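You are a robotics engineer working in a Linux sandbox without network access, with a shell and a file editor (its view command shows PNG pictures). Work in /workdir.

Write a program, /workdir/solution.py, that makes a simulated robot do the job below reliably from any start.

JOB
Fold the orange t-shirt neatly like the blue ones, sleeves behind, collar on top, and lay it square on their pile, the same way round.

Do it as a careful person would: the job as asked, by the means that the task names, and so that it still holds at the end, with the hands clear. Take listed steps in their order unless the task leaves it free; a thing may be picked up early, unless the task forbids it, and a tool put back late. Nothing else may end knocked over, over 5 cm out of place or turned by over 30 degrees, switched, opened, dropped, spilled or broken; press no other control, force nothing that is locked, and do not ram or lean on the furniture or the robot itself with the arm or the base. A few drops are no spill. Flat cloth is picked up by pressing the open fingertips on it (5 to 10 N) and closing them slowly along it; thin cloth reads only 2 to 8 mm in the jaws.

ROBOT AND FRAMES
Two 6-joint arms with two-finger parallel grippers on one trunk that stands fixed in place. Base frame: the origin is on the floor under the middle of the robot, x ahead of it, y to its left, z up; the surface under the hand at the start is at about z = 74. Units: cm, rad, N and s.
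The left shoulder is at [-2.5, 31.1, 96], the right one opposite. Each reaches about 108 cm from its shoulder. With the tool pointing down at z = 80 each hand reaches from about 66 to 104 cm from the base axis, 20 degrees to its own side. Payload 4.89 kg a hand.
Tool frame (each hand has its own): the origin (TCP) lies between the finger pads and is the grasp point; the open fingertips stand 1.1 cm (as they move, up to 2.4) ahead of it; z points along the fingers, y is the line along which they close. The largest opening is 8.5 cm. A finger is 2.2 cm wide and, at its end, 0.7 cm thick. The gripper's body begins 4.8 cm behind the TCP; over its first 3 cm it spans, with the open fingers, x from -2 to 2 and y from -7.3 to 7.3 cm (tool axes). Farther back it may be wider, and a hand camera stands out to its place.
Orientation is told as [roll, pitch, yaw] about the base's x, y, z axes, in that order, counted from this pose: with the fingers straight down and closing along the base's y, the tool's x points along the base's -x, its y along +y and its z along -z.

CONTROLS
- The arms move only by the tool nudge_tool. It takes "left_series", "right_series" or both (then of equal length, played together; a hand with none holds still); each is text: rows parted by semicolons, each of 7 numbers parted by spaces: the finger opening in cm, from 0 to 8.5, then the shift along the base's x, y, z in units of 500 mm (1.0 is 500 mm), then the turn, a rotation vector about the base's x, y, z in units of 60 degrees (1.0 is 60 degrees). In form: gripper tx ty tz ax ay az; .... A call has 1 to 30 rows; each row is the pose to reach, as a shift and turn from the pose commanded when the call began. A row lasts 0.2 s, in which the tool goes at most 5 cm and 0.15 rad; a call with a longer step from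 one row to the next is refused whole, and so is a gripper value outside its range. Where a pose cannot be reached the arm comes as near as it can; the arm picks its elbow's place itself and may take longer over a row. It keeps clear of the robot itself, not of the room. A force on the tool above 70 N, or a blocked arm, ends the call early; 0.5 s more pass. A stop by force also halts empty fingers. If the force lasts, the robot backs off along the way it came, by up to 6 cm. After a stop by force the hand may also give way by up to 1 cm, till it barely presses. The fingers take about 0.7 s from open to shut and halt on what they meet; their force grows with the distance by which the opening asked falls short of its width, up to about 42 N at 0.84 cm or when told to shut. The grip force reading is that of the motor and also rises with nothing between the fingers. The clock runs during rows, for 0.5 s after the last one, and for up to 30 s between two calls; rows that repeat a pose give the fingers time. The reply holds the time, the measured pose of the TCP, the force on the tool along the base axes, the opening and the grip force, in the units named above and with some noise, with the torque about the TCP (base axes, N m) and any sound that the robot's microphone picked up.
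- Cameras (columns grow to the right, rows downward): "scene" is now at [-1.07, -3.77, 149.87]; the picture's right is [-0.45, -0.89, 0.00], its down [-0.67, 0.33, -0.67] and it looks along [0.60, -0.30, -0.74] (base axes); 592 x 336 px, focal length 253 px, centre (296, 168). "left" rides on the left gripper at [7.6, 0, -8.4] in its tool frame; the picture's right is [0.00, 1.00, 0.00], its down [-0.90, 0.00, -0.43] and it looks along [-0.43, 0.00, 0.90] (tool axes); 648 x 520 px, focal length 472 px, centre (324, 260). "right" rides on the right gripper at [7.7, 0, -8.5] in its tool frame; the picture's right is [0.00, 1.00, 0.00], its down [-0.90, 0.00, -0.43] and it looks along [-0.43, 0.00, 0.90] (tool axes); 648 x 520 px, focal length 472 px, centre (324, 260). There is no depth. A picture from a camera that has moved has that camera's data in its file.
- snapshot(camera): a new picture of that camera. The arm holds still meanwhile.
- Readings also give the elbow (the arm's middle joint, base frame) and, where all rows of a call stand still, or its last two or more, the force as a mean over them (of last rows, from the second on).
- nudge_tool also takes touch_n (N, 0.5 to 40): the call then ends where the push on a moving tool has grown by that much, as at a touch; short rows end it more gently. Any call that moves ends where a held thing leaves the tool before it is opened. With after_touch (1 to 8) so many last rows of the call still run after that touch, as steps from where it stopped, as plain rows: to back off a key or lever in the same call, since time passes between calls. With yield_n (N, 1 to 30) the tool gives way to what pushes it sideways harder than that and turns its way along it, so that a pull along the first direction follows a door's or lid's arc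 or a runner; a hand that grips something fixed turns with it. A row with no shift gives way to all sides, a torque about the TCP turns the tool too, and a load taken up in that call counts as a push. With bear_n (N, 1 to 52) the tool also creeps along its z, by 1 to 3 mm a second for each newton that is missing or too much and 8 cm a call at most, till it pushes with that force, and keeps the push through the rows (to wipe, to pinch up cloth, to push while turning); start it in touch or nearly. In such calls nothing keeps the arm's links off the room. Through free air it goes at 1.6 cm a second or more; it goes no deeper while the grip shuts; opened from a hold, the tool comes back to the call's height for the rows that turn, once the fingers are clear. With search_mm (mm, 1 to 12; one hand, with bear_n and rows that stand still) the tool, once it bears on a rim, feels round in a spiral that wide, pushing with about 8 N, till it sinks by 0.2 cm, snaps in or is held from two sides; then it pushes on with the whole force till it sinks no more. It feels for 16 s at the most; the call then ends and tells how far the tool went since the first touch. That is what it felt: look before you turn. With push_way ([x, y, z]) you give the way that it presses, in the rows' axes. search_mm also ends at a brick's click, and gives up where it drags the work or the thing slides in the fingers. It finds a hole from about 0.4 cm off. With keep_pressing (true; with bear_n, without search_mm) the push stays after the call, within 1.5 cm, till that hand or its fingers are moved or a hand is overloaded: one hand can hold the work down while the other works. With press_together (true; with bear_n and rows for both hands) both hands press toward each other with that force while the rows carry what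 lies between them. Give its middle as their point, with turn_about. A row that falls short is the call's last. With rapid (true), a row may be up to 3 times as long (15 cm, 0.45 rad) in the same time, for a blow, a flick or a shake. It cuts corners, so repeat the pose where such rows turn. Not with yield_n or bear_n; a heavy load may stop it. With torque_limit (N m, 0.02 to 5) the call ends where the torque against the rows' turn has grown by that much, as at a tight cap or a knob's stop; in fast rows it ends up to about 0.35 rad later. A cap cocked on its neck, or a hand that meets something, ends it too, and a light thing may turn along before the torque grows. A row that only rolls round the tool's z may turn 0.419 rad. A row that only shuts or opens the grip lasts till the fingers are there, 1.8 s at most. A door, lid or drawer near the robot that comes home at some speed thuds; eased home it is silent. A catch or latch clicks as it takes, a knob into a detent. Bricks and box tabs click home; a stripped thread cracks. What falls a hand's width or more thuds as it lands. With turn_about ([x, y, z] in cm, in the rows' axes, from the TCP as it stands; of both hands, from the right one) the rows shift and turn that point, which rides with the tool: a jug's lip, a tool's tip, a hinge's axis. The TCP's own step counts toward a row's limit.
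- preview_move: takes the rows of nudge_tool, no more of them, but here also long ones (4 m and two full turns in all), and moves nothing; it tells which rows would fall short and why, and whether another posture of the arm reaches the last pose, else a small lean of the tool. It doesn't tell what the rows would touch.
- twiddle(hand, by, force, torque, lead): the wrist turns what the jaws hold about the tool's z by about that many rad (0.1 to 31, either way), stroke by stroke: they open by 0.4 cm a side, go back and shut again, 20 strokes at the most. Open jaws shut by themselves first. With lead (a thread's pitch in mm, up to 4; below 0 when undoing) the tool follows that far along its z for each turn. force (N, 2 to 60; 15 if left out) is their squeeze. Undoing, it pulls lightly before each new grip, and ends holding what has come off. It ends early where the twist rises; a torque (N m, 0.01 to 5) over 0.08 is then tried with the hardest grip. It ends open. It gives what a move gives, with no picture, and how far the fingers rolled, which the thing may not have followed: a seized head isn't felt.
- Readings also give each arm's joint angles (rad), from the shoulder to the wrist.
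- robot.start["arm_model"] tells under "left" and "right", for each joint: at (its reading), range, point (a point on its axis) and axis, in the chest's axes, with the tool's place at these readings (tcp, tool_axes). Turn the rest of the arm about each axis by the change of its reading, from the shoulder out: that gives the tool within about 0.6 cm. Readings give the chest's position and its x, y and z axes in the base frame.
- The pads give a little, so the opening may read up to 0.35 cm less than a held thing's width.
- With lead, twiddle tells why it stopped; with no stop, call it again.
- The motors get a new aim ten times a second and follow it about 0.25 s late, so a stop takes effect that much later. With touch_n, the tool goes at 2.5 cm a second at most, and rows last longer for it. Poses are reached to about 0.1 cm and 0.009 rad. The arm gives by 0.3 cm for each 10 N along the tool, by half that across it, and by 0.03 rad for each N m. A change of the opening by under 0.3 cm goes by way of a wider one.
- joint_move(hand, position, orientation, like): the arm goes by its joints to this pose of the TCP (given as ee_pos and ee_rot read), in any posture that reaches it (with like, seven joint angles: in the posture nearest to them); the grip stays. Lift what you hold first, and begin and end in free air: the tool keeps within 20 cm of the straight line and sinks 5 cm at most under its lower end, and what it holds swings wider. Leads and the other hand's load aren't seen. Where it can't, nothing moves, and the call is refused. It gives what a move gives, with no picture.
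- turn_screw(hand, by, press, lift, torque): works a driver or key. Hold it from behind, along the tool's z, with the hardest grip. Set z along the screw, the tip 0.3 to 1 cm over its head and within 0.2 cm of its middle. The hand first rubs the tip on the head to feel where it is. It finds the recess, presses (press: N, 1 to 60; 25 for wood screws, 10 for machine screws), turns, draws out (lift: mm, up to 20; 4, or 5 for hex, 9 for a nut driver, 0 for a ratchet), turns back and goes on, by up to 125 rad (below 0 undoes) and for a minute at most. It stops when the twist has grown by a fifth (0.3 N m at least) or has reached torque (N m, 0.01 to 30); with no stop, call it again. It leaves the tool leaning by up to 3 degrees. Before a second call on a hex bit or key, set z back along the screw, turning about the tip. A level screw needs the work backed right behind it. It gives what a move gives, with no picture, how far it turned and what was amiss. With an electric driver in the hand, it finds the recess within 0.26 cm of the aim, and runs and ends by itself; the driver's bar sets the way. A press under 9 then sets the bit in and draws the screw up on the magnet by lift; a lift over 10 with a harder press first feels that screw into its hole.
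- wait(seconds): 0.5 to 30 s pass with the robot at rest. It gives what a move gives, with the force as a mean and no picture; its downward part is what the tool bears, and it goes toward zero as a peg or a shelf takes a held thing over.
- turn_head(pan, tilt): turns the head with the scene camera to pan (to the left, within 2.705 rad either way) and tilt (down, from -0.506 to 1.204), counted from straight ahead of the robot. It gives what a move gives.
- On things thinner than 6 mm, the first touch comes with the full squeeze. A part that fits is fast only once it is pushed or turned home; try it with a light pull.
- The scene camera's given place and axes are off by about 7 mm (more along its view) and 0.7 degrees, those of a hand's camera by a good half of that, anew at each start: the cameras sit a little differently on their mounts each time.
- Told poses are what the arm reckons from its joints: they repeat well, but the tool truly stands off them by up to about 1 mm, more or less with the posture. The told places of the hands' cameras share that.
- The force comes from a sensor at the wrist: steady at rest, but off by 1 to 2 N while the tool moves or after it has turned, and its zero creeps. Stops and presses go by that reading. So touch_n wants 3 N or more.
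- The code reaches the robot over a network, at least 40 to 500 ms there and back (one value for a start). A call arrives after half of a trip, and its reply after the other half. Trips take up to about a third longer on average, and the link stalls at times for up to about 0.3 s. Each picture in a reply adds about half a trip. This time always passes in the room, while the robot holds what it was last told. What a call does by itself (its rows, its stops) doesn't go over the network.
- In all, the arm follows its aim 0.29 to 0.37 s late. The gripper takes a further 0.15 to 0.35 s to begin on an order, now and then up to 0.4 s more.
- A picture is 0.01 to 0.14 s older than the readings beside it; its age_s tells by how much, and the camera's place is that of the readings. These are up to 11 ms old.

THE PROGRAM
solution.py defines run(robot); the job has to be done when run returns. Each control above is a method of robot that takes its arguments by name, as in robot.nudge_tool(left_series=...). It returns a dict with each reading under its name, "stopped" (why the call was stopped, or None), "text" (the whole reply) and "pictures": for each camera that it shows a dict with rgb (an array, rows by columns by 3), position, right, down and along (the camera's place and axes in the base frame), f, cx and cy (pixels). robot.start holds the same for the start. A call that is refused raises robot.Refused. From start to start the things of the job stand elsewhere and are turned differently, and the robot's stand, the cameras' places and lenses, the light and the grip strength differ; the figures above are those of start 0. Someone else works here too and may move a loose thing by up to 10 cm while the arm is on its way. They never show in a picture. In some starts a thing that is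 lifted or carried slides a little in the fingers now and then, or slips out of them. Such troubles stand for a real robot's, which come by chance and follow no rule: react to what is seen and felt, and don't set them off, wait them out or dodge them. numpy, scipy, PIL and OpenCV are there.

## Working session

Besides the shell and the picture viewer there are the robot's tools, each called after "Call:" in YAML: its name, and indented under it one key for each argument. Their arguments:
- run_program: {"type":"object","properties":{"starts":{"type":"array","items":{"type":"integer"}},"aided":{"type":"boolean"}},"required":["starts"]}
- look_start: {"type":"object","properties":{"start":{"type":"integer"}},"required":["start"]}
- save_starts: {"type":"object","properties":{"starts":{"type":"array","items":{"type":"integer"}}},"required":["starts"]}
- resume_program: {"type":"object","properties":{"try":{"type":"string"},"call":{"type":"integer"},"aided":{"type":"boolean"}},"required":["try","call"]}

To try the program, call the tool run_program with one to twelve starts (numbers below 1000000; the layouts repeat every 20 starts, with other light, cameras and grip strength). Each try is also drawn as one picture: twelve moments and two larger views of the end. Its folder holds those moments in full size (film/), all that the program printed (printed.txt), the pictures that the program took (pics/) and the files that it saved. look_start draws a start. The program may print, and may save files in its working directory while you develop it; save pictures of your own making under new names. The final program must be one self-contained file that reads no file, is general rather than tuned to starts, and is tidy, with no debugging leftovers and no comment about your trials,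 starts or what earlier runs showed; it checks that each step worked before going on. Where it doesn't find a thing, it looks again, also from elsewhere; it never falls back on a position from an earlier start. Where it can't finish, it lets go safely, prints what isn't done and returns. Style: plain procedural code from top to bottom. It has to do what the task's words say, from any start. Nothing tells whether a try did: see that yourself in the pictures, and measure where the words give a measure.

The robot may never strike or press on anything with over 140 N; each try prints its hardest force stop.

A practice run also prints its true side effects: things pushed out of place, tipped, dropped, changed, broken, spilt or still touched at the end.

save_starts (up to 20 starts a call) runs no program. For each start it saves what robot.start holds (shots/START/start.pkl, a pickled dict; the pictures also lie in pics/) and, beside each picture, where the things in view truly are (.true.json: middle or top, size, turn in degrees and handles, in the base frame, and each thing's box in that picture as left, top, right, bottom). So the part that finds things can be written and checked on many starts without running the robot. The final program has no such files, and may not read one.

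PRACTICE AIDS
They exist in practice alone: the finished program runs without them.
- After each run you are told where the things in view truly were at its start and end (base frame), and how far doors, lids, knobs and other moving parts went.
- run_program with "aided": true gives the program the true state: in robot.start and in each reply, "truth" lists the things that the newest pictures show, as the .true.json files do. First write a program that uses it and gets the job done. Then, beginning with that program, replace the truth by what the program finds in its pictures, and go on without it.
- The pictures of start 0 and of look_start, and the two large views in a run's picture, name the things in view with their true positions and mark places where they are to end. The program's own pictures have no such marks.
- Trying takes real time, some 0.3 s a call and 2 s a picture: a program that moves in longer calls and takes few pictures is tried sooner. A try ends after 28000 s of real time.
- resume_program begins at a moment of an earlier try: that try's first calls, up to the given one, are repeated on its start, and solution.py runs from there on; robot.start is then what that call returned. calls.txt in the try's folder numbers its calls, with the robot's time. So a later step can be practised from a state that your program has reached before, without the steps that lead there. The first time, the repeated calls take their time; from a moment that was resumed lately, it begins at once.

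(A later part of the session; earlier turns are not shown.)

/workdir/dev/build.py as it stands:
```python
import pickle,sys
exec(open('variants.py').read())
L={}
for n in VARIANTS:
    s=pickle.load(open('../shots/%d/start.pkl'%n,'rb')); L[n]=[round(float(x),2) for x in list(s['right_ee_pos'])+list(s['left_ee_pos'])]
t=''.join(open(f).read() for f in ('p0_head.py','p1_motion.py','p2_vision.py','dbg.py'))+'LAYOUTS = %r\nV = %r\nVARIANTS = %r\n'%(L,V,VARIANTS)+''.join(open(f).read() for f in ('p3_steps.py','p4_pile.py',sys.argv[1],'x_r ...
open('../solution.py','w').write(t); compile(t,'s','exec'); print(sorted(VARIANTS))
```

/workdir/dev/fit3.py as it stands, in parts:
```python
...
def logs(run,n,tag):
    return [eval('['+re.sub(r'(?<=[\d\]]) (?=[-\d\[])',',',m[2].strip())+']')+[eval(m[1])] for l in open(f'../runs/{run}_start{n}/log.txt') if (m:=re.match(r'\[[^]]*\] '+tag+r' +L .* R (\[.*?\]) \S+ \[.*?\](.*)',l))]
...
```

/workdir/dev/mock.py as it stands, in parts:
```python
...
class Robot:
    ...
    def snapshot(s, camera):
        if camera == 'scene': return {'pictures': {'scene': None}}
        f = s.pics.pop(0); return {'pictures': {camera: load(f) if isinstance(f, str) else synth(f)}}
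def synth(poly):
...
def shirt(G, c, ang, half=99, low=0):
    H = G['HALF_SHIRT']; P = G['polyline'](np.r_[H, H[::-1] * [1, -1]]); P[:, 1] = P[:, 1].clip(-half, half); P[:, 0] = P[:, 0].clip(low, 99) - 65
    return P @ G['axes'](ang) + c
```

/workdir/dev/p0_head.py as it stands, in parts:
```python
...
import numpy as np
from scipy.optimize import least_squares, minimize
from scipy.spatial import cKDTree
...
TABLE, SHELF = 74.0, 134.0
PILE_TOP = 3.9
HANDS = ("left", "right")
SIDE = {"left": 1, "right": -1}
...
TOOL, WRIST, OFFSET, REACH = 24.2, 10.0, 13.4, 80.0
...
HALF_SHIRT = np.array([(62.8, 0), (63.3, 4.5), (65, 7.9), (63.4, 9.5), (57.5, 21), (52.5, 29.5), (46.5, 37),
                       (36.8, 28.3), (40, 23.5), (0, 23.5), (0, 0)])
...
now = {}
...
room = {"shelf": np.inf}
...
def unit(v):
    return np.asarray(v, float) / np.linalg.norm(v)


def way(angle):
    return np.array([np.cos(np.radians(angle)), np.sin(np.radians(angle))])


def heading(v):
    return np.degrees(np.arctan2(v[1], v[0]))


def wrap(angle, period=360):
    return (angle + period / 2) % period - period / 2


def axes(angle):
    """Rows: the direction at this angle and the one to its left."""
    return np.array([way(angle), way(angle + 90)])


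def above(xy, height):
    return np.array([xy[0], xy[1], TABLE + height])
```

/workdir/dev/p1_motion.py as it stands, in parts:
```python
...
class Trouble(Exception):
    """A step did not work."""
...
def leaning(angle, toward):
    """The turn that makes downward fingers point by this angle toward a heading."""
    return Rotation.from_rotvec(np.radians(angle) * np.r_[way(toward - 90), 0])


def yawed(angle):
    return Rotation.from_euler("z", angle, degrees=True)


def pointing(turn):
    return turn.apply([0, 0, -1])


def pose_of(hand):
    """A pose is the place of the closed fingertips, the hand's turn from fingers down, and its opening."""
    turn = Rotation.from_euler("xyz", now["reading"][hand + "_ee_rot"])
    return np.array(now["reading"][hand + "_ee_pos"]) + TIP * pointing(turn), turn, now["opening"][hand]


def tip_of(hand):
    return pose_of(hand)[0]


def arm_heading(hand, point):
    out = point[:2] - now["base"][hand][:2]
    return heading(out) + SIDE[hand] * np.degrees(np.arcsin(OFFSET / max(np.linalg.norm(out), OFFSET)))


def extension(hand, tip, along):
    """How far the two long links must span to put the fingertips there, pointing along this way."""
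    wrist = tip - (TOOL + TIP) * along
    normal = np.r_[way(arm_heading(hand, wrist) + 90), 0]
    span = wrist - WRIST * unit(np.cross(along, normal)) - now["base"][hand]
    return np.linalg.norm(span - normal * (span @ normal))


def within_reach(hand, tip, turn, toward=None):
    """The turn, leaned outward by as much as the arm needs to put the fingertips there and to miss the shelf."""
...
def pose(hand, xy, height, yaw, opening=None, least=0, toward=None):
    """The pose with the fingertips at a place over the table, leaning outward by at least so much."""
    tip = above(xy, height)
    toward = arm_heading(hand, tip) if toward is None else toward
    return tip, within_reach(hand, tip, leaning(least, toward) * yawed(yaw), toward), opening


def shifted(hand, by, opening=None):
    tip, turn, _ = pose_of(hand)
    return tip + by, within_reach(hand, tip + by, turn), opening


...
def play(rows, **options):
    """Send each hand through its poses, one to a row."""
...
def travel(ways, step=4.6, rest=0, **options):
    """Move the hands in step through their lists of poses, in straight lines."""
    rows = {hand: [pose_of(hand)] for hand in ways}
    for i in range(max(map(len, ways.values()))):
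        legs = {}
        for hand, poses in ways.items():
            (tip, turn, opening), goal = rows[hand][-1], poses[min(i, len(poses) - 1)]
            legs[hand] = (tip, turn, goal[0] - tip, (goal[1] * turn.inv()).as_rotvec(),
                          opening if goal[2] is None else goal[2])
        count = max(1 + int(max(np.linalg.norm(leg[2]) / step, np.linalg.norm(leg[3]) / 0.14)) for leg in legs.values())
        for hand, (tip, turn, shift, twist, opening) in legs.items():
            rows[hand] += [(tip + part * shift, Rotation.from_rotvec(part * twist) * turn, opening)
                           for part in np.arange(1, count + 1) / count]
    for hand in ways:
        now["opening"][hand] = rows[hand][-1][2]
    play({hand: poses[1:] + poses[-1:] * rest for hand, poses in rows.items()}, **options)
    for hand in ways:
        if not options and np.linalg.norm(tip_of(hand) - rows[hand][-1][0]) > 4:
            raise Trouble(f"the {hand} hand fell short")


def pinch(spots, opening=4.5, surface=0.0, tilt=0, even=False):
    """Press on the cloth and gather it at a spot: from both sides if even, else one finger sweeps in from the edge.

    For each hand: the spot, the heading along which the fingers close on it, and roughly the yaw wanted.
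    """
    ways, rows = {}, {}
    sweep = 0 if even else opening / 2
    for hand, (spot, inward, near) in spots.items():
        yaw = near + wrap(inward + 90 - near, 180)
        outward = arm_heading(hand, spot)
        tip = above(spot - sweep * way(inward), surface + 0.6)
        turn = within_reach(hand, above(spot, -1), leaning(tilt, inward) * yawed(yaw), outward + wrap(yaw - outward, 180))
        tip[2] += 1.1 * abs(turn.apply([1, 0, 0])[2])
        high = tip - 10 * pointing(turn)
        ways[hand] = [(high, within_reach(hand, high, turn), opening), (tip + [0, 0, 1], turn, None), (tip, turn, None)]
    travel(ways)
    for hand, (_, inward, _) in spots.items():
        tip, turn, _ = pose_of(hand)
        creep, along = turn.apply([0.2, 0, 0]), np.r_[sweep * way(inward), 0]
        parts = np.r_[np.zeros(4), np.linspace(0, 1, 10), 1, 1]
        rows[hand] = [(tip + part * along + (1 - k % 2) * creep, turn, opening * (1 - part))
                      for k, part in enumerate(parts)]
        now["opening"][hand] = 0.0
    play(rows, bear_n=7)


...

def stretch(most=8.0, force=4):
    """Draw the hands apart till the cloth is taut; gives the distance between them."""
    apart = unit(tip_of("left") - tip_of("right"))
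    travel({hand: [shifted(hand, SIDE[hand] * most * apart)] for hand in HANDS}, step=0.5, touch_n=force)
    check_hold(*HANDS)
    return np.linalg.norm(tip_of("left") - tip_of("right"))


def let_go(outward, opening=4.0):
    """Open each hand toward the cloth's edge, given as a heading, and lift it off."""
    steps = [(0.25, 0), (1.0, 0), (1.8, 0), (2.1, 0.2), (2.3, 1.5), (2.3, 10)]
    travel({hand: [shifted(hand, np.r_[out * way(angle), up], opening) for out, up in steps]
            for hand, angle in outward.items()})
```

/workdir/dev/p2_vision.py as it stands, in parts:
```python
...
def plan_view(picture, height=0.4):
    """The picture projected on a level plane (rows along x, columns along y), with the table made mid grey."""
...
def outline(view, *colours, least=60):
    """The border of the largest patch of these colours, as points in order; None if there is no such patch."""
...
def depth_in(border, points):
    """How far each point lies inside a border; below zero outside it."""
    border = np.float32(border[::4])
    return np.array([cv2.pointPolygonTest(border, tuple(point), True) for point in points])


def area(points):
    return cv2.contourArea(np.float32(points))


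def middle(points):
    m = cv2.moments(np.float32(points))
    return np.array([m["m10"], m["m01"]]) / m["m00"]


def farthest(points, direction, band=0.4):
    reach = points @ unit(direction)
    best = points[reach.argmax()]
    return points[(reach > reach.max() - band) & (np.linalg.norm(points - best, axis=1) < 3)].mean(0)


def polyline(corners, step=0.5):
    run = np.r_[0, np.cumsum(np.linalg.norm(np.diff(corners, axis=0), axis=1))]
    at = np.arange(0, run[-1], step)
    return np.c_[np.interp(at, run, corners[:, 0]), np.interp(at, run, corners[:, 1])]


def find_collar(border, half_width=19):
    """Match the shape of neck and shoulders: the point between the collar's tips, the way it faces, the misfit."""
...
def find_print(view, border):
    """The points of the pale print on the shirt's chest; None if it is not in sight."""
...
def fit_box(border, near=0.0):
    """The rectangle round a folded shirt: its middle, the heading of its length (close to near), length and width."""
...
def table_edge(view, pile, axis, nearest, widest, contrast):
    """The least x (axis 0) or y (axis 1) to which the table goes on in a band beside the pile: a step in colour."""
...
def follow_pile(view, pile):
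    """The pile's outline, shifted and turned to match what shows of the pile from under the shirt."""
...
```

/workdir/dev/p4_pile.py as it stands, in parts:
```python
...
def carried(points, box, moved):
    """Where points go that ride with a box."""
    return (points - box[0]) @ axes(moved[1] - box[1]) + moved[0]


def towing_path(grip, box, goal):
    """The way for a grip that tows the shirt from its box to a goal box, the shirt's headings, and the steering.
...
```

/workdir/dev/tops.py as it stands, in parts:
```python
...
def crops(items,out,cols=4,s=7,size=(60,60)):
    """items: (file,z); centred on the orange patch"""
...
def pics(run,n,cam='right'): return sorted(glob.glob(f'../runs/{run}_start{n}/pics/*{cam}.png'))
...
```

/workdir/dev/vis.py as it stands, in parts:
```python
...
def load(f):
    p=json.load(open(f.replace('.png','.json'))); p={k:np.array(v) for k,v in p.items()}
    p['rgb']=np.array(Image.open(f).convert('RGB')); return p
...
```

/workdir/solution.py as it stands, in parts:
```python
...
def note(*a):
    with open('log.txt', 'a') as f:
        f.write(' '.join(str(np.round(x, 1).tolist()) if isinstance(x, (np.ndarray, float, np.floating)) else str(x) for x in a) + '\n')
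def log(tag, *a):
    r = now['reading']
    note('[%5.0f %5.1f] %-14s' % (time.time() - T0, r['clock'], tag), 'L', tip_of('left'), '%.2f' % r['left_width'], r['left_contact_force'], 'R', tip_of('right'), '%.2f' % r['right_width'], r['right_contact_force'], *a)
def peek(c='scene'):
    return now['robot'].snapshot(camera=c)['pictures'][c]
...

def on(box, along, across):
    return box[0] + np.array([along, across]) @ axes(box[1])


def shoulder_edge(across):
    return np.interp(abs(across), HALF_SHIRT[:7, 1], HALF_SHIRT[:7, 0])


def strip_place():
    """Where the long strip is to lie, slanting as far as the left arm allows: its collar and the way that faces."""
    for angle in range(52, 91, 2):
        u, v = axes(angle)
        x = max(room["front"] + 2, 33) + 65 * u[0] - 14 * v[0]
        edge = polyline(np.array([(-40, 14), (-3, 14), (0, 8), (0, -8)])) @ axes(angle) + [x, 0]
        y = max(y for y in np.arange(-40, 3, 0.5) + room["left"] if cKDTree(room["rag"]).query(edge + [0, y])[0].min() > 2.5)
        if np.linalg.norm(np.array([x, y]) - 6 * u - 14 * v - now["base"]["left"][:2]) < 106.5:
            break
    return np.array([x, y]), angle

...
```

```bash
cd /workdir/dev; cat > fit4.py <<'E'
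from fit3 import *
F=[]
for n in (40,46,50,53,54,58,59,51,55,57):
    grip=np.array(logs('018',n,'corner')[0][0]); pl=logs('018',n,'pile'); pile=(np.array(pl[1][0]),pl[1][1]); pk=logs('018',n,'package')[0]; pk=(np.array(pk[0]),pk[1])
    path,ang,st=towing_path(grip,pk,pile)
    o=outline(plan_view(load(pics('018',n)[2]),3),'blue'); o=carried(o,fit_box(o),pile)
    out=[]
    for f,g,z in zip(pics('018',n,'left')[-2:],(path[-8],path[-1]),(4.2,5)):
        p=load(f); F.append(f); pb=fit_box(follow_pile(plan_view(p,3),o),20); b=outline(plan_view(p,z),'orange'); box=fit_box(b,25)
        if z<5:
            ax=g+26*unit(middle(b)-g); h0=heading(ax-g)
            for q in polyline(path[-8:],.1): ax=q+26*unit(ax-q)
            t=heading(ax-path[-1])-h0; box=(carried(box[0],(g,0),(path[-1],t)),box[1]+t)
        out+=['| pile',(pb[0]-pile[0]).round(1),round(pb[1]-pile[1],1),'err',((box[0]-pile[0])@axes(pile[1]).T).round(1),round(box[1]-pile[1],1)]
    b=outline(plan_view(load(pics('018',n)[-2]),5.3),'orange'); box=fit_box(b,25)
    print(n,*out,'|| pile',(pl[2][0]-pile[0]).round(1),round(pl[2][1]-pile[1],1),((box[0]-pile[0])@axes(pile[1]).T).round(1),round(box[1]-pile[1],1))
crops([(f,78.5) for f in F[0::2]],'/tmp/a.png',5,5,(64,60))
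E
python3 fit4.py
```

```text
40 | pile [ 0.2 -1. ] -1.7 err [-1.   0.9] 15.0 | pile [0.4 0.8] -4.0 err [-1.  3.] 9.3 || pile [0.1 0.3] -0.9 [0. 3.] 7.7
46 | pile [0.1 0.4] -0.8 err [0.2 1.6] 12.4 | pile [-0.   2.8] -1.3 err [1.3 2.3] 2.5 || pile [0.6 0.8] -1.7 [1.  1.7] 2.5
50 | pile [0.  0.4] -1.9 err [0.9 1.6] 8.2 | pile [0.4 0.1] -0.0 err [1.2 3. ] 2.0 || pile [0.1 0.2] 0.2 [0.9 2.2] 3.5
53 | pile [-0.4 -1.2] -2.0 err [-1.3  0.6] 12.5 | pile [-0.5  0.8] -0.7 err [-0.5  2.1] 4.2 || pile [0.  0.1] -0.3 [0.2 2.3] 6.1
54 | pile [-0.  2.] -1.0 err [0.6 2. ] 14.3 | pile [0.1 3.2] -3.7 err [1.3 4.4] 4.9 || pile [0.  0.2] 0.2 [1.6 2.2] 2.8
58 | pile [0.  0.6] -1.9 err [0.9 1.3] 10.2 | pile [0.2 0.1] 0.0 err [1.3 3.7] 5.4 || pile [0.1 0.2] -0.5 [1.4 2.1] 3.4
59 | pile [ 0.7 -1.2] -3.5 err [-0.1 -2.6] -7.6 | pile [1.1 1.1] 0.1 err [0.4 0.7] 2.7 || pile [0.1 0.6] -2.1 [0.6 1.8] 2.3
51 | pile [-1.1  0.5] -2.9 err [-0.3  1.3] 10.4 | pile [-3.9 -5. ] -2.7 err [-0.5  2.8] 4.0 || pile [-2.8 -5.2] -1.8 [-1.   1.4] 6.3
55 | pile [ 0.  -1.6] -1.9 err [-0.5  0.3] 14.1 | pile [-3.6 -6.9] -10.0 err [0.4 1. ] 7.8 || pile [-3.7 -6. ] -8.7 [-0.3  1. ] 4.0
57 | pile [-0.  -0.4] -2.1 err [0.1 0.1] 3.9 | pile [-5.  -6.4] -7.4 err [0.6 0.5] -3.0 || pile [-5.1 -5.9] -6.9 [-0.5  0.5] 1.9
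```

View /tmp/a.png

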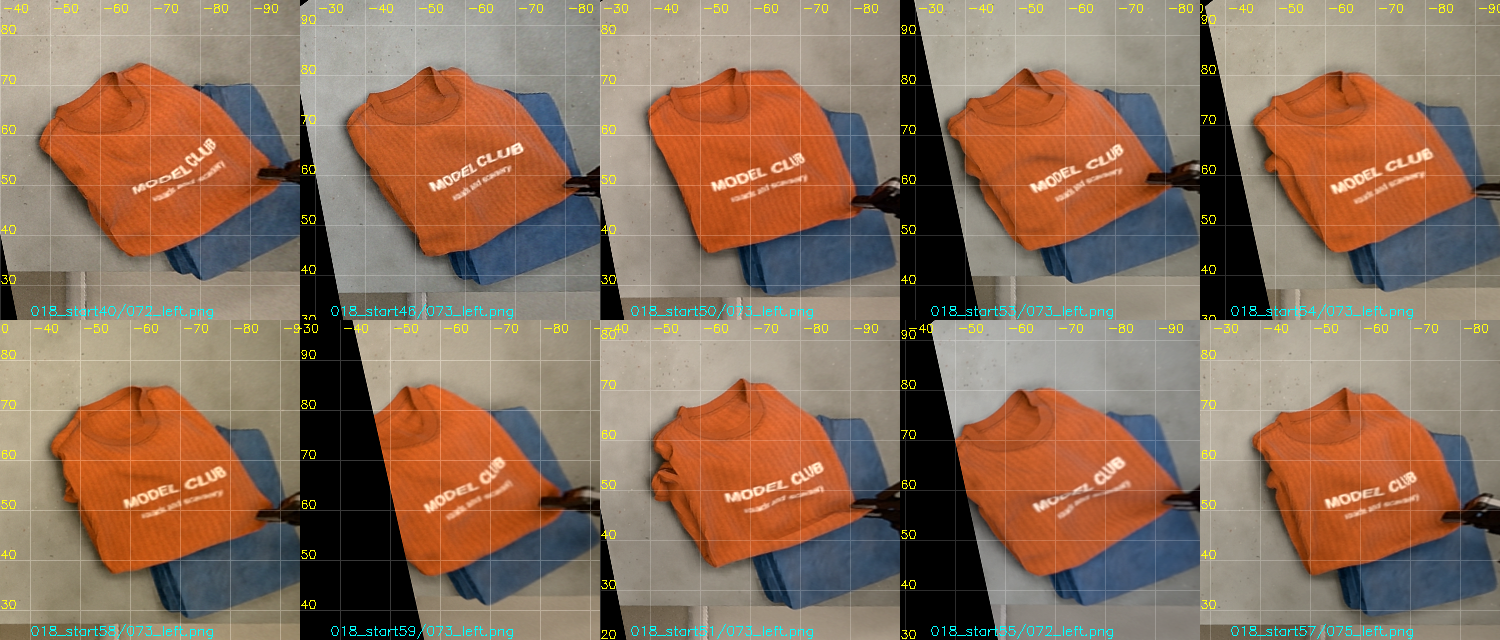

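```bash
cd /workdir/dev; mkdir -p old; cp p0_head.py p1_motion.py p2_vision.py p3_steps.py p4_pile.py variants.py old/
python3 - <<'E'
t=open('p0_head.py').read()
t=t.replace("from scipy.optimize import least_squares, minimize","from scipy.optimize import least_squares")
t=t.rstrip('\n')+'''


def on(box, along, across):
    """A point in a box's own axes. A box is a middle, the heading of its length, a length and a width."""
    return box[0] + np.array([along, across]) @ axes(box[1])


def within(box, points):
    """Points told along and across a box."""
    return (points - box[0]) @ axes(box[1]).T


def carried(points, box, moved):
    """Where points go that ride with a box."""
    return within(box, points) @ axes(moved[1]) + moved[0]

'''
open('p0_head.py','w').write(t)

t=open('p1_motion.py').read()
i,j=t.index('def pinch('),t.index('def stretch(')
t=t[:i]+'''def force_zero(*hands):
    """The highest push along the fingers that these hands read while they touch nothing."""
    return max(-pointing(pose_of(hand)[1]) @ now["reading"][hand + "_contact_force"] for hand in hands)


def pinch(spots, opening, surface=0.0, tilt=0, even=False):
    """Press on the cloth and gather it at a spot: from both sides if even, else one finger sweeps in from the edge.

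    For each hand: the spot, the heading along which the fingers close on it, and roughly the yaw wanted.
    """
    ways, rows = {}, {}
    sweep = 0 if even else opening / 2
    for hand, (spot, inward, near) in spots.items():
        yaw = near + wrap(inward + 90 - near, 180)
        outward = arm_heading(hand, spot)
        tip = above(spot - sweep * way(inward), surface + 0.6)
        turn = within_reach(hand, above(spot, -1), leaning(tilt, inward) * yawed(yaw), outward + wrap(yaw - outward, 180))
        tip[2] += 1.1 * abs(turn.apply([1, 0, 0])[2])
        ways[hand] = [(tip + [0, 0, 10], within_reach(hand, tip + [0, 0, 10], turn), opening)]
        ways[hand] += [(tip + [0, 0, up], turn, None) for up in (3, 1, 0)]
    travel({hand: poses[:2] for hand, poses in ways.items()}, rest=2)
    zero = force_zero(*spots)
    travel({hand: poses[2:] for hand, poses in ways.items()})
    for hand, (_, inward, _) in spots.items():
        tip, turn, _ = pose_of(hand)
        creep, along = turn.apply([0.2, 0, 0]), np.r_[sweep * way(inward), 0]
        parts = np.r_[np.zeros(4), np.linspace(0, 1, 10), 1, 1]
        rows[hand] = [(tip + part * along + (1 - k % 2) * creep, turn, opening * (1 - part))
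                      for k, part in enumerate(parts)]
        now["opening"][hand] = 0.0
    play(rows, bear_n=float(np.clip(7 + zero, 1, 40)))
    log('pinch', zero)


def holds(hand):
    return now["opening"][hand] == 0 and now["reading"][hand + "_width"] > 0.08


def check_hold(*hands):
    for hand in hands:
        if not holds(hand):
            raise Trouble(f"the {hand} hand holds no cloth")


'''+t[j:]
t=t.replace('''            raise Trouble(f"the {hand} hand fell short")''','''            note(now["reading"]["text"][:300].replace('\\n', ' '), rows[hand][-1][0])
            raise Trouble(f"the {hand} hand fell short")''')
open('p1_motion.py','w').write(t)
E
cat > p3_steps.py <<'E'
# ---------------------------------------------------------------- looking

def picture_from(hand):
    return now["robot"].snapshot(camera=hand)["pictures"][hand]


def parked():
    return pose("left", (40, 24), 32, -30, 8.5)


def overview(colour, height=0.5):
    """Look at the table from high up, if need be from several places: the plan view and the colour's outline."""
    for xy in ((38, -36), (38, -56), (32, -16)):
        travel({"left": [parked()], "right": [pose("right", xy, 70.6, 0, 8.5)]})
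        view = plan_view(picture_from("right"), height)
        border = outline(view, colour)
        if border is not None:
            return view, border
    raise Trouble(f"no {colour} shirt is in sight")


def look_down_at(xy):
    """A picture from straight above a place, or from as near to that as the right arm gets."""
    tip, turn = above(xy - [3, 0], 44), leaning(-20, 0)
    while extension("right", tip, pointing(turn)) > REACH or tip[0] > room["shelf"] - 14:
        tip[:2] += unit(now["base"]["right"][:2] - tip[:2])
    travel({"left": [parked()], "right": [(tip, turn, 8.5)]})
    return picture_from("right")


def seen(border, name):
    if border is None:
        raise Trouble(f"{name} is not in sight")
    return border


def pile_box():
    return fit_box(room["pile"], 15)


def survey():
    """Find the table's edges, the shelf over it, the pile, and the rag that bounds the free space on the left."""
    view, pile = overview("blue", 1.5)
    rag = outline(view, "green")
    if rag is None:
        rag = pile + [0, np.ptp(pile[:, 1]) + 65]
    picture = look_down_at(np.array([middle(pile)[0], pile[:, 1].max() - 14]))
    pile = seen(outline(plan_view(picture, 3), "blue"), "the pile")
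    table = plan_view(picture, 0)
    front = table_edge(table, pile, 0, 0.6, 6, 0)
    room.update(front=front, shelf=front + 57, wall=table_edge(table, pile, 1, 3.5, 13, 0.4),
                left=rag[:, 1].min(), rag=rag, pile=pile)
    log('survey', room['front'], room['wall'], room['left'], *fit_box(pile))


def look_at_pile():
    """Note where the pile is now; gives the picture."""
    picture = look_down_at(middle(room["pile"]) + [2, 0])
    room["pile"] = follow_pile(plan_view(picture, 3), room["pile"])
    log('pile', *pile_box())
    return picture


def shirt_in(view, angle):
    """The folded shirt's box, lying roughly at this heading, and its outline."""
    border = seen(outline(view, "orange"), "the shirt")
    return fit_box(border, angle), border


def faults_of(view, box, border, length):
    """What is not neat about the folded shirt, which is to have this length and the pile's width."""
    pale = find_print(view, border)
    if pale is None:
        return ["its front is not on top"]
    across = within(box, pale)[:, 1]
    local = within(box, border)
    upper = local[local[:, 0] > box[2] / 2 - pile_box()[2]]
    log('measures', box[2] - length, box[3] - pile_box()[3], abs(upper[:, 1]).max() - box[3] / 2, (across.max() + across.min()) / 2, np.ptp(across))
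    found = {"its length is off": abs(box[2] - length) > 0.065 * length,
             "its width is off": abs(box[3] - pile_box()[3]) > 2.3,
             "something sticks out": abs(upper[:, 1]).max() - box[3] / 2 > 1.9,
             "its collar is off the middle": abs(across.max() + across.min()) / 2 > 2.4,
             "its front is not smooth and clear": np.ptp(across) < 16}
    return [fault for fault, there in found.items() if there]


def insist(faults):
    if faults:
        note('faults', faults)
    if faults and now["reading"]["clock"] < V['patience']:
        raise Trouble(", ".join(faults))


# ---------------------------------------------------------------- opening the shirt out

def pair(centre, angle, span, height, yaws):
    """Poses of both hands, the left one toward this angle from the centre."""
    return {hand: pose(hand, centre + SIDE[hand] * span / 2 * way(angle), height, yaw) for hand, yaw in zip(HANDS, yaws)}


def together(*stations, **options):
    travel({hand: [station[hand] for station in stations] for hand in HANDS}, **options)


def take_tip(border, toward):
    """Pinch, with the right hand, the tip of the shirt that sticks out most, or most toward a heading."""
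    centre = middle(border)
    distance = np.linalg.norm(border - centre, axis=1)
    spots = border + 3.5 * (centre - border) / distance[:, None]
    on_pile = depth_in(room["pile"], spots)
    awkward = (spots[:, 0] < max(room["front"] + 3, 28)) | (abs(on_pile) < 4) | (depth_in(room["rag"], spots) > -6)
    best = ((distance if toward is None else border @ way(toward)) - 100 * awkward).argmax()
    pinch({"right": (spots[best], heading(centre - spots[best]) + 90, 20)}, opening=7,
          surface=0.2 + PILE_TOP * (on_pile[best] > 0), even=True)
    check_hold("right")


def lay_out_diagonally():
    """Trail the held shirt over the table, take its far end in the left hand, and lay it down stretched."""
    front, left = room["front"], room["left"]
    x = front + 22
    travel({"right": [pose("right", (50, -30), 40, 30, least=30), pose("right", (x, left - 4), 80.5, 30, least=55),
                      pose("right", (x, left - 29.5), 65.3, 15, least=45), pose("right", (x, left - 55), 48, 0, least=30)],
            "left": [parked()] * 3 + [pose("left", (x - 5, left - 1), 30, -60)]})
    check_hold("right")
    tail = seen(outline(plan_view(picture_from("left")), "orange", least=20), "the shirt's end")
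    tip = farthest(tail, (0, 1))
    log('trail', tip - [x, left])
    if tip[1] < left - 36:
        raise Trouble("the shirt hangs doubled up")
    inward = heading(tail[abs(np.linalg.norm(tail - tip, axis=1) - 5) < 0.5].mean(0) - tip)
    pinch({"left": (tip + 4 * way(inward), inward + 90, -80)}, opening=6, surface=0.2, even=True)
    check_hold(*HANDS)
    x = front + 5
    travel({"left": [pose("left", (x + 12, left - 6), 34, -80), pose("left", (x, left + 4), 48, -70)],
            "right": [pose("right", (x + 12, left - 58), 48, 20), pose("right", (x, left - 62), 48, 45)]})
    log('lifted')
    y = left + 8.5 - stretch(8, 3)
    log('diagonal', left + 8.5 - y)
    travel({"left": [pose("left", (x + 4, left + 7), 39, -70), pose("left", (x + 47, left + 6), 15, -70),
                     pose("left", (x + 45, left - 14), 7, -70)],
            "right": [pose("right", (x + 4, y), 39, 45), pose("right", (x + 47, y), 4, 45)]})
    let_go({"left": 90, "right": -90})


def put_down():
    """Lay whatever is held in the free middle of the table and raise the hands; gives the way to its free end."""
    holding = [hand for hand in HANDS if holds(hand)][-1:]
    openings = {hand: None if hand in holding else 6.0 for hand in HANDS}
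    travel({hand: [shifted(hand, [0, 0, 0.5], openings[hand])] for hand in HANDS}, rest=4)
    travel({hand: [shifted(hand, [0, 0, max(0, TABLE + 20 - tip_of(hand)[2])])] for hand in HANDS})
    if not holding:
        return None
    hand, front, left = holding[0], room["front"], room["left"]
    first, last = np.array([min(front + 43, 70), left - 14]), np.array([max(front + 13, 42), left - 36])
    yaw = -15 - 45 * SIDE[hand]
    travel({"left": [parked()]} if hand == "right" else {"right": [pose("right", (38, left - 78), 50, 0)]})
    travel({hand: [pose(hand, last + [6, 0], 50, yaw, least=30), pose(hand, first, 70, yaw, least=45),
                   pose(hand, last, 36, yaw), pose(hand, last, 7, yaw)]})
    let_go({hand: 90 * SIDE[hand]}, 6)
    log('put down')
    return heading(first - last)


def open_out(toward):
    """Lay the shirt face down with its neck and shoulders flat; gives the collar's place and the way it faces."""
    border = overview("orange", 1.5)[1]
    for _ in range(V['rounds']):
        try:
            take_tip(border, toward)
            lay_out_diagonally()
            toward = 180
        except Trouble as trouble:
            print("Opening the shirt again:", trouble)
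            log('trouble', trouble); peek()
            toward = put_down()
        view, border = overview("orange")
        place, facing, misfit = find_collar(border)
        log('collar', place, facing, misfit * 10, area(border), find_print(view, border) is not None)
        if misfit < 0.5 and abs(wrap(facing + 145)) < 25 and find_print(view, border) is None:
            return place, facing
    raise Trouble("the shirt does not open out")


# ---------------------------------------------------------------- folding

def shoulder_edge(across):
    return np.interp(abs(across), HALF_SHIRT[:7, 1], HALF_SHIRT[:7, 0])


def strip_place():
    """Where the long strip is to lie, slanting as far as the left arm allows: its collar and the way that faces."""
    for angle in range(52, 91, 2):
        u, v = axes(angle)
        x = max(room["front"] + 2, 33) + 65 * u[0] - 14 * v[0]
        edge = polyline(np.array([(-40, 14), (-3, 14), (0, 8), (0, -8)])) @ axes(angle) + [x, 0]
        y = max(y for y in np.arange(-40, 3, 0.5) + room["left"] if cKDTree(room["rag"]).query(edge + [0, y])[0].min() > 2.5)
        if np.linalg.norm(np.array([x, y]) - 6 * u - 14 * v - now["base"]["left"][:2]) < 106.5:
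            break
    return np.array([x, y]), angle


def hang_by_fold_line(collar, line):
    """End with the left hand at the shoulder and the right hand at the hem, this far from the shirt's middle."""
    empty = {"left": -line, "right": 20}
    for bite in (3, 4):
        if empty:
            pinch({hand: (on(collar, shoulder_edge(across) - 65 - bite, across), collar[1] + 180, -60)
                   for hand, across in empty.items()}, opening=2 * bite - 2)
            empty = {hand: across for hand, across in empty.items() if not holds(hand)}
    check_hold(*HANDS)
    x, y = max(room["front"] + 3, 37), room["left"] - 15

    def held_at(ahead, height, least=0):
        return {"left": pose("left", (x + ahead, y), height, -150, least=least),
                "right": pose("right", (x + ahead, y - 19.7 - line), height - 4, -90, least=least)}

    lifted = {"left": pose("left", tip_of("left")[:2] + 3, 15, -110), "right": shifted("right", [3, 3, 15])}
    together(lifted, held_at(8, 55), held_at(0, 64), rest=4)
    check_hold(*HANDS)
    together(held_at(25, 42, 25), held_at(46, 24, 30), step=3.5)
    travel({"right": [shifted("right", by, 8.5) for by in ([1, 0, 0.5], [2, 0, 1], [2.5, 0, 2], [0, 0, 5])]
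            + [pose("right", (x + 3, y - 15), 42, 0)]})
    border = seen(outline(plan_view(picture_from("right")), "orange"), "the hem")
    hem = border[border[:, 0] < border[:, 0].min() + 12]
    log('hem', hem[:, 1].min(), hem[:, 1].max())
    if np.ptp(hem[:, 1]) < 33:
        raise Trouble("the hem does not lie open")
    side = (hem[:, 1].min() + hem[:, 1].max()) / 2 + line + 0.5 - V['taper']
    pinch({"right": (np.array([border[abs(border[:, 1] - side) < 1, 0].min() + 2.8, side]), 90, 0)}, opening=5, even=True)
    check_hold(*HANDS)
    return [{"left": pose("left", (x + 38, y), 38, -150, least=30), "right": pose("right", (x + 4, y - 14), 14, 10)},
            pair(np.array([x + 18, y - 13]), 40, 52, 42, (-50, 40))]


def fold_sides(collar):
    """Lower the shirt, hung from one fold line, in a zigzag that puts both sides under; gives its box and outline."""
    width = pile_box()[3]
    line, top, roll = width / 2 - V['dB'], width - V['dtop'], 40
    lift = hang_by_fold_line(collar, line)
    length = shoulder_edge(line) - 3
    place, angle = strip_place()
    end = on((place, angle), (length + 2.8) / 2 - 65, line + 1)

    def held_at(across, height, span, roll=0):
        poses = pair(end + across * way(angle + 90), angle, span, height, (angle - 90, angle))
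        taper = -V['taper'] * min(across, 0) / top * np.r_[way(angle + 90), -1]
        return {"left": (poses["left"][0], leaning(roll, angle - 90) * poses["left"][1], None),
                "right": (poses["right"][0] + taper, *poses["right"][1:])}

    together(*lift, held_at(3.5, 52, length - 4))
    span = stretch(4, 3.5)
    log('span', span - length)
    span = np.clip(span, length - 0.5, length + 2.5)
    together(held_at(2.3 - top, top + 4.2, span), held_at(-1.2 - top, top, span), step=2.5)
    together(held_at(-10.5, 15, span - 1, roll / 2), held_at(0, 2.5, span - V['slack'], roll), step=2.5)
    check_hold(*HANDS)
    steps = {"left": [(0.1, 0), (0.3, 0), (1.0, -0.5), (2, -1), (3.5, -1), (4.5, 0), (4.5, 10)],
             "right": [(0.1, 0), (0.2, 0), (0.3, 0), (0.4, 0), (1.0, 0.5), (2, 2), (2, 10)]}
    travel({hand: [shifted(hand, np.r_[SIDE[hand] * out * way(angle), up], 4) for out, up in steps[hand]] for hand in HANDS})
    view = overview("orange", 1.0)[0]
    box, border = shirt_in(view, angle)
    log('strip', *box)
    insist(faults_of(view, (*box[:3], box[3] + 1), border, 67))
    return box, border


def fold_in_half(box, border):
    """Lift the strip at its middle and tuck the hem's half under; gives the folded shirt's box and outline."""
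    angle, length = box[1], pile_box()[2] + 1
    local, line = within(box, border), box[2] / 2 - length
    edges = local[abs(local[:, 0] - line) < 1.5, 1]
    spots = {"left": on(box, line, edges.max() - 2.3), "right": on(box, line, edges.min() + 2.3)}
    centre, span = (spots["left"] + spots["right"]) / 2, np.ptp(edges) - 4.1

    def held_at(along, height, across=0):
        return pair(on((centre, angle), along, across), angle + 90, span, height, (angle - 90,) * 2)

    together({"left": pose("left", spots["left"] + [6, 22], 18, angle - 90), "right": held_at(0, 18)["right"]})
    pinch({hand: (spots[hand], angle, angle - 90) for hand in HANDS}, opening=6, surface=0.4, even=True)
    check_hold(*HANDS)
    for end in range(V['end'], 5):
        x, y = spots["left"] + end * way(angle)
        if x > 39 + 0.3 * max(0, -50 - y) and np.linalg.norm([x, y] - now["base"]["left"][:2]) < 107:
            break
    together(held_at(15, 21, -V['d']), held_at(end + 41.5, 23, -V['d']), held_at(end + 13, 18), held_at(end + 4.5, 10),
             held_at(end, 2.5), step=3)
    check_hold(*HANDS)
    steps = [(0.2, 0, 0), (0.5, 0, 0), (1, 0, 0), (1.5, 0.2, 0), (1.5, 2, 0), (1.5, 4, 0), (0, 4, 7)]
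    travel({hand: [shifted(hand, np.r_[-out * way(angle), up] - back * pointing(pose_of(hand)[1]), 4.5)
                   for out, back, up in steps] for hand in HANDS})
    view = plan_view(look_down_at(centre + (end + length / 2 - 2) * way(angle)), 1.8)
    box, border = shirt_in(view, angle)
    log('package', *box)
    insist(faults_of(view, box, border, length))
    return box, border


E
cat > p4_pile.py <<'E'
# ---------------------------------------------------------------- onto the pile

def corner_of(box, inside):
    """A point on the diagonal through the box's near right corner."""
    return on(box, 0.76 * inside - box[2] / 2, 0.65 * inside - box[3] / 2)


def towing_path(box, goal):
    """The way of the corner that tows the shirt to a goal box, its headings on the way, and the last steering angle.

    The shirt follows its corner like a trailer whose axle lies a little beyond its middle.
    """
    grip = corner_of(box, 3.1)
    diagonal = heading(within(box, grip)) - 2
    axle = 1.3 * np.linalg.norm(grip - box[0])

    def curve(first, last, length):
        steering = np.linspace(first, last, 24)
        turns = np.degrees(np.sin(np.radians(steering)) * length / 24 / axle)
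        angles = box[1] + np.cumsum(turns)
        return grip + np.cumsum(way(angles - turns / 2 + diagonal + steering).T, 0) * length / 24, angles

    def misfit(guess):
        path, angles = curve(*guess)
        centre = carried(box[0], (grip, box[1]), (path[-1], angles[-1]))
        return np.r_[centre - goal[0], 0.3 * (angles[-1] - goal[1]), 0.003 * guess[:2]]

    best = least_squares(misfit, [-10, -10, 1 + np.linalg.norm(goal[0] - box[0])], bounds=([-45, -45, 0], [45, 45, 200])).x
    return *curve(*best), best[1]


def swung(box, spot, turn):
    """Where the pile goes when a finger that presses on this spot turns it."""
    pivot = box[0] - 270 * (spot - box[0]) / np.sum((spot - box[0]) ** 2)
    return (carried(box[0], (pivot, 0), (pivot, turn)), box[1] + turn, *box[2:])


def swing_plan(box, border):
    """The spot on the pile and the least turn that allow a gentle tow and leave room round the shirt."""
    pile = pile_box()
    for across in (0, 4, 8, 11):
        spot = on(pile, pile[2] / 2 - 4 - across / 8, across)
        for turn in range(0, 56, 2):
            goal = swung(pile, spot, turn)
            gaps = (abs(within(goal, np.r_[border, [corner_of(box, -2)]])) - np.array(goal[2:]) / 2).max(1)
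            if gaps.min() < 1.5 or gaps[-1] < 3.5:
                break
            if towing_path(box, goal)[2] > V['last']:
                note('swing', across, turn, gaps.min(), gaps[-1])
                return spot, turn
    note('swing', across, turn, 'tight')
    return spot, turn - 2


def turn_pile_toward(box, border):
    """Press on the pile near its collar and draw that end toward the folded shirt."""
    look_at_pile()
    pile = pile_box()
    room.setdefault("home", pile)
    spot, turn = swing_plan(box, border)
    if turn < 4:
        return
    travel({"right": [pose("right", spot, height, 0, 0.0) for height in (14, PILE_TOP + 1)]}, rest=2)
    zero = force_zero("right")
    travel({"right": [pose("right", spot, PILE_TOP - 0.2, 0)]})
    spots = [carried(spot, pile, swung(pile, spot, part)) for part in np.arange(-6, turn + 6, 2).clip(0, turn + 1)]
    play({"right": [pose("right", point, PILE_TOP - 0.2, 0, 0.0) for point in spots]}, bear_n=float(np.clip(9 + zero, 1, 40)))
    log('swung', zero)
    travel({"right": [shifted("right", [0, 0, 10])]})
    room["pile"] = carried(room["pile"], pile, swung(pile, spot, turn))
    log('expected', *pile_box())
    look_at_pile()


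def tow(box, lift):
    """Take the folded shirt by its near right corner and draw it, that corner raised, on to the pile."""
    grip = corner_of(box, 4.9)
    surface = 0.4 + PILE_TOP * (depth_in(room["pile"], [grip])[0] > 0)
    path, angles, last = towing_path(box, pile_box())
    path[:, 1] = np.maximum(path[:, 1], room["wall"] + 7)
    note('steering', last, path[-1], angles[-1])
    for _ in range(2):
        if not holds("right"):
            pinch({"right": (grip, box[1] + 35, -10)}, opening=6, surface=surface, tilt=12)
    check_hold("right")
    left_to_go = np.linalg.norm(path - path[-1], axis=1)
    heights = np.interp(left_to_go, [0, 1.5, 4.5, 16, 30, 48, 62], [PILE_TOP + 1.5, PILE_TOP + 4, lift, lift, V['entry'], V['entry'], 5])
    poses = [pose("right", point, height, angle - 55) for point, height, angle in zip(path, heights, angles)]
    stride = max(V['stride'], int(36 / (1 + left_to_go[0])))
    travel({"right": [pose("right", grip, heights[0] - 1, box[1] - 55)] + poses[::-stride][::-1]})
    check_hold("right")
    let_go({"right": angles[-1] - 145}, 5)


def push_pile_home():
    """Push the pile low on its near or left side, along the line that takes it back to where it stood."""
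    pile, home = pile_box(), room["home"]
    shift, turn = home[0] - pile[0], home[1] - pile[1]
    slant = wrap(heading(shift) - pile[1] - turn / 2 + 45) - 45
    side, depth, half = (0, pile[2] / 2, pile[3] / 2) if slant > -45 else (-90, pile[3] / 2, pile[2] / 2)
    slant = np.radians(np.clip(slant - side, -35, 35))
    aside = -(170 * np.radians(turn) / np.linalg.norm(shift) + depth * np.sin(slant)) / np.cos(slant)
    aside = np.clip(aside, 5 - half, half - 5)

    def station(part, gap, height):
        toward = pile[1] + side + part * turn
        spot = on((pile[0] + part * shift, toward), -depth - gap, aside)
        return pose("right", spot, height, toward + 90 if side else toward, 0.0, 28 if side else 8, toward)

    travel({"right": [station(0, 5, 12), station(0, 5, 2), station(0, 4, 0.5)]})
    travel({"right": [station(part, 1.2, 0.5) for part in (0, 0.3, 0.65, 1)]}, step=1.2)
    log('pushed', side, np.degrees(slant), aside)
    travel({"right": [station(1, 3, 0.5), station(1, 6, 12)]})
    room["pile"] = carried(room["pile"], pile, home)


def pile_is_home():
    pile = pile_box()
    home = room.get("home", pile)
    return np.linalg.norm(home[0] - pile[0]) < 3 and abs(home[1] - pile[1]) < 10


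def look_at_result():
    """The shirt's box on the pile, and what is amiss with it."""
    view = plan_view(look_at_pile(), PILE_TOP + 1.5)
    pile = pile_box()
    box, border = shirt_in(view, pile[1])
    faults = faults_of(view, box, border, pile[2] + 1)
    signs = np.array([(1, 1), (1, -1), (-1, 1), (-1, -1)]) / 2
    off = within(pile, np.array([on(box, *sign * box[2:]) for sign in signs])) - signs * pile[2:]
    log('end', within(pile, box[0]), box[1] - pile[1], box[2], box[3], abs(off).max())
    return box, faults + ["it is not square on the pile"] * bool(abs(off).max() > 2.5)


def lay_on_pile(box, border):
    turn_pile_toward(box, border)
    for lift in (V['lift'], 15, 17):
        tow(box, lift)
        box, faults = look_at_result()
        if within(pile_box(), box[0]) @ way(38) < 1.8:
            break
    for _ in range(3):
        if not pile_is_home():
            push_pile_home()
            faults = look_at_result()[1]
    insist(faults)
    return faults


def start_over():
    toward = put_down()
    if toward is None:
        take_tip(overview("orange", 1.5)[1], 180)
        toward = put_down()
    return toward

E
cat > x_full.py <<'E'
def trial():
    survey()
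    lay_on_pile(*fold_in_half(*fold_sides(open_out(None))))
E
cat > variants.py <<'E'
V=dict(rounds=3,patience=0,dB=2.75,dtop=2.8,taper=2,slack=3,end=-3,d=1.5,last=-8,entry=9.5,lift=12,stride=1)
VARIANTS={40:dict(slack=2),41:dict(lift=10,stride=2),42:dict(slack=2,stride=2),43:dict(entry=11),44:dict(slack=2,lift=14),45:dict(),47:dict(slack=2,stride=2),48:dict(lift=10),
49:dict(slack=2),51:dict(stride=2),52:dict(slack=2,entry=11,stride=2),56:dict(lift=14,stride=2)}
E
python3 build.py x_full.py
cat > m1.py <<'E'
from mock import *
import os,glob
for n in map(int,sys.argv[1:]):
    G={}; exec(open('../solution.py').read(),G); G['note']=lambda *a: print(n,*[np.round(x,1).tolist() if isinstance(x,(np.ndarray,float)) else x for x in a if not isinstance(x,list)])
    G['peek']=lambda *a:None; G['follow_pile']=lambda v,p:p
    fp=G['find_print']; calls=[]
    G['find_print']=lambda v,b: b if calls else None
    r=max((sorted(glob.glob('../runs/%s_start%d/pics/*right.png'%k)) for k in (('010',n%20),('012',n%20),('013',n%20+20),('015',n%20+40))),key=lambda p:min(len(p),3))
    pics=[r[1],r[2],r[1],'../runs/005_start1/pics/008_left.png',shirt(G,(58,-48),-140),shirt(G,(105,-30),2)]
    sp=G['strip_place']
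    def onp(x,y,t):
        return lambda: (lambda g: shirt(G,G['on']((G['on'](g,x,y),g[1]+t),18,0),g[1]+t,14,29))(G['pile_box']())
    def place():
        calls.append(1)
        c,a=sp(); pics.extend([shirt(G,c,a,13.5),shirt(G,c-3*G['way'](a),a+2,14,28.5),r[2],r[2],onp(5,6,8),onp(0,0,0),onp(0,0,0),onp(0,0,0)]); return c,a
    G['strip_place']=place
    G['run'](Robot(n,pics,G))
E
sed -i 's/f = s.pics.pop(0); return/f = s.pics.pop(0); f = f() if callable(f) else f; return/' mock.py
python3 m1.py 40 41 42 43 44 45 47 48 49 51 52 56 > /tmp/m.txt 2>&1; grep -E -A1 'REACH|Error|rouble' /tmp/m.txt | cut -c1-150 | head -40; grep -E 'swing|steering' /tmp/m.txt;  grep -E 'pushed|package' /tmp/m.txt | sed 's/L \[[^]]*\]//' | cut -c1-120
```

```text
[40, 41, 42, 43, 44, 45, 47, 48, 49, 51, 52, 56]
40 swing 0 18 11.6 15.1
40 steering -5.1 [42.1, -102.4] 27.2
40 steering -45.0 [41.9, -102.1] 30.6
41 swing 0 20 11.2 14.6
41 steering -3.3 [39.9, -93.4] 23.7
41 steering -45.0 [39.7, -93.1] 27.1
42 swing 0 30 6.0 10.5
42 steering -6.8 [46.2, -92.3] 25.9
42 steering -45.0 [46.0, -92.1] 29.2
43 swing 0 24 12.1 15.3
43 steering -7.9 [36.4, -91.5] 19.9
43 steering -45.0 [36.3, -91.2] 23.2
44 swing 0 6 17.3 20.6
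44 steering -7.2 [30.2, -95.1] 16.4
44 steering -45.0 [30.1, -94.8] 19.8
45 swing 4 30 3.9 8.8
45 steering -3.1 [39.0, -76.8] 19.7
45 steering -45.0 [38.9, -76.5] 22.9
47 swing 0 34 7.3 10.8
47 steering -3.1 [41.3, -88.0] 24.4
47 steering -45.0 [41.1, -87.7] 27.7
48 swing 0 20 17.6 21.3
48 steering -7.3 [27.9, -93.3] 14.3
48 steering -45.0 [27.8, -93.0] 17.6
49 swing 0 44 5.9 11.9
49 steering -6.7 [44.0, -102.6] 28.5
49 steering -45.0 [43.8, -102.3] 31.9
51 swing 0 16 10.2 15.3
51 steering -6.1 [36.3, -101.5] 21.8
51 steering -45.0 [36.1, -101.2] 25.1
52 swing 0 24 10.1 13.6
52 steering -4.0 [42.3, -99.6] 27.2
52 steering -45.0 [42.1, -99.4] 30.6
56 swing 0 26 12.9 16.8
56 steering -4.7 [34.2, -92.7] 19.4
56 steering -45.0 [34.0, -92.4] 22.7
40 [    1 133.4] package         8.50 R [64.4, -31.6, 118.0] 8.50 [69.0, -30.4] 60.0 36.4 27.9
40 [    1 191.2] pushed          8.50 R [58.8, -74.5, 74.5] 0.50 -90 0.0 8.5
41 [    1 132.4] package         8.50 R [67.4, -25.1, 118.0] 8.50 [72.2, -23.8] 54.1 36.4 27.9
41 [    1 190.0] pushed          8.50 R [58.9, -67.2, 74.5] 0.50 -90 0.0 8.7
42 [    1 133.4] package         8.50 R [67.3, -29.7, 118.0] 8.50 [71.7, -28.5] 62.0 36.3 27.9
42 [    1 190.4] pushed          8.50 R [66.9, -70.7, 74.5] 0.50 -90 -0.0 8.6
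43 [    1 132.0] package         8.50 R [66.6, -22.8, 118.0] 8.50 [71.4, -21.6] 54.1 36.5 27.9
43 [    1 190.6] pushed          8.50 R [58.2, -68.7, 74.5] 0.50 -90 0.0 8.8
44 [    1 131.2] package         8.50 R [63.8, -22.7, 118.0] 8.50 [71.4, -20.6] 54.1 36.5 27.9
45 [    1 131.2] package         8.50 R [65.9, -20.9, 118.0] 8.50 [71.6, -19.4] 54.1 36.5 27.9
45 [    1 189.4] pushed          8.50 R [61.3, -55.9, 74.5] 0.50 -90 16.8 5.0
47 [    1 132.2] package         8.50 R [66.4, -24.5, 118.0] 8.50 [71.4, -23.1] 54.0 36.4 27.9
47 [    1 190.4] pushed          8.50 R [63.6, -68.4, 74.5] 0.50 -90 0.0 8.9
48 [    1 131.6] package         8.50 R [62.9, -22.3, 118.0] 8.50 [71.4, -19.8] 54.1 36.5 27.9
48 [    1 190.2] pushed          8.50 R [51.0, -70.7, 74.5] 0.50 -90 -0.0 8.7
49 [    1 135.8] package         8.50 R [61.5, -39.5, 118.0] 8.50 [65.7, -38.0] 70.0 36.4 27.9
49 [    1 198.0] pushed          8.50 R [66.3, -87.5, 74.5] 0.50 -90 0.0 8.8
51 [    1 133.6] package         8.50 R [62.9, -35.1, 118.0] 8.50 [67.5, -33.7] 62.0 36.4 27.9
51 [    1 190.2] pushed          8.50 R [55.0, -74.1, 74.5] 0.50 -90 -0.0 8.7
52 [    1 133.8] package         8.50 R [64.8, -30.9, 118.0] 8.50 [69.6, -29.5] 58.0 36.4 27.9
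52 [    1 192.2] pushed          8.50 R [60.9, -74.2, 74.5] 0.50 -90 0.0 8.8
56 [    1 132.2] package         8.50 R [66.3, -23.9, 118.0] 8.50 [71.4, -22.4] 54.1 36.5 27.9
56 [    1 191.4] pushed          8.50 R [56.9, -70.6, 74.5] 0.50 -90 -0.0 9.0
```

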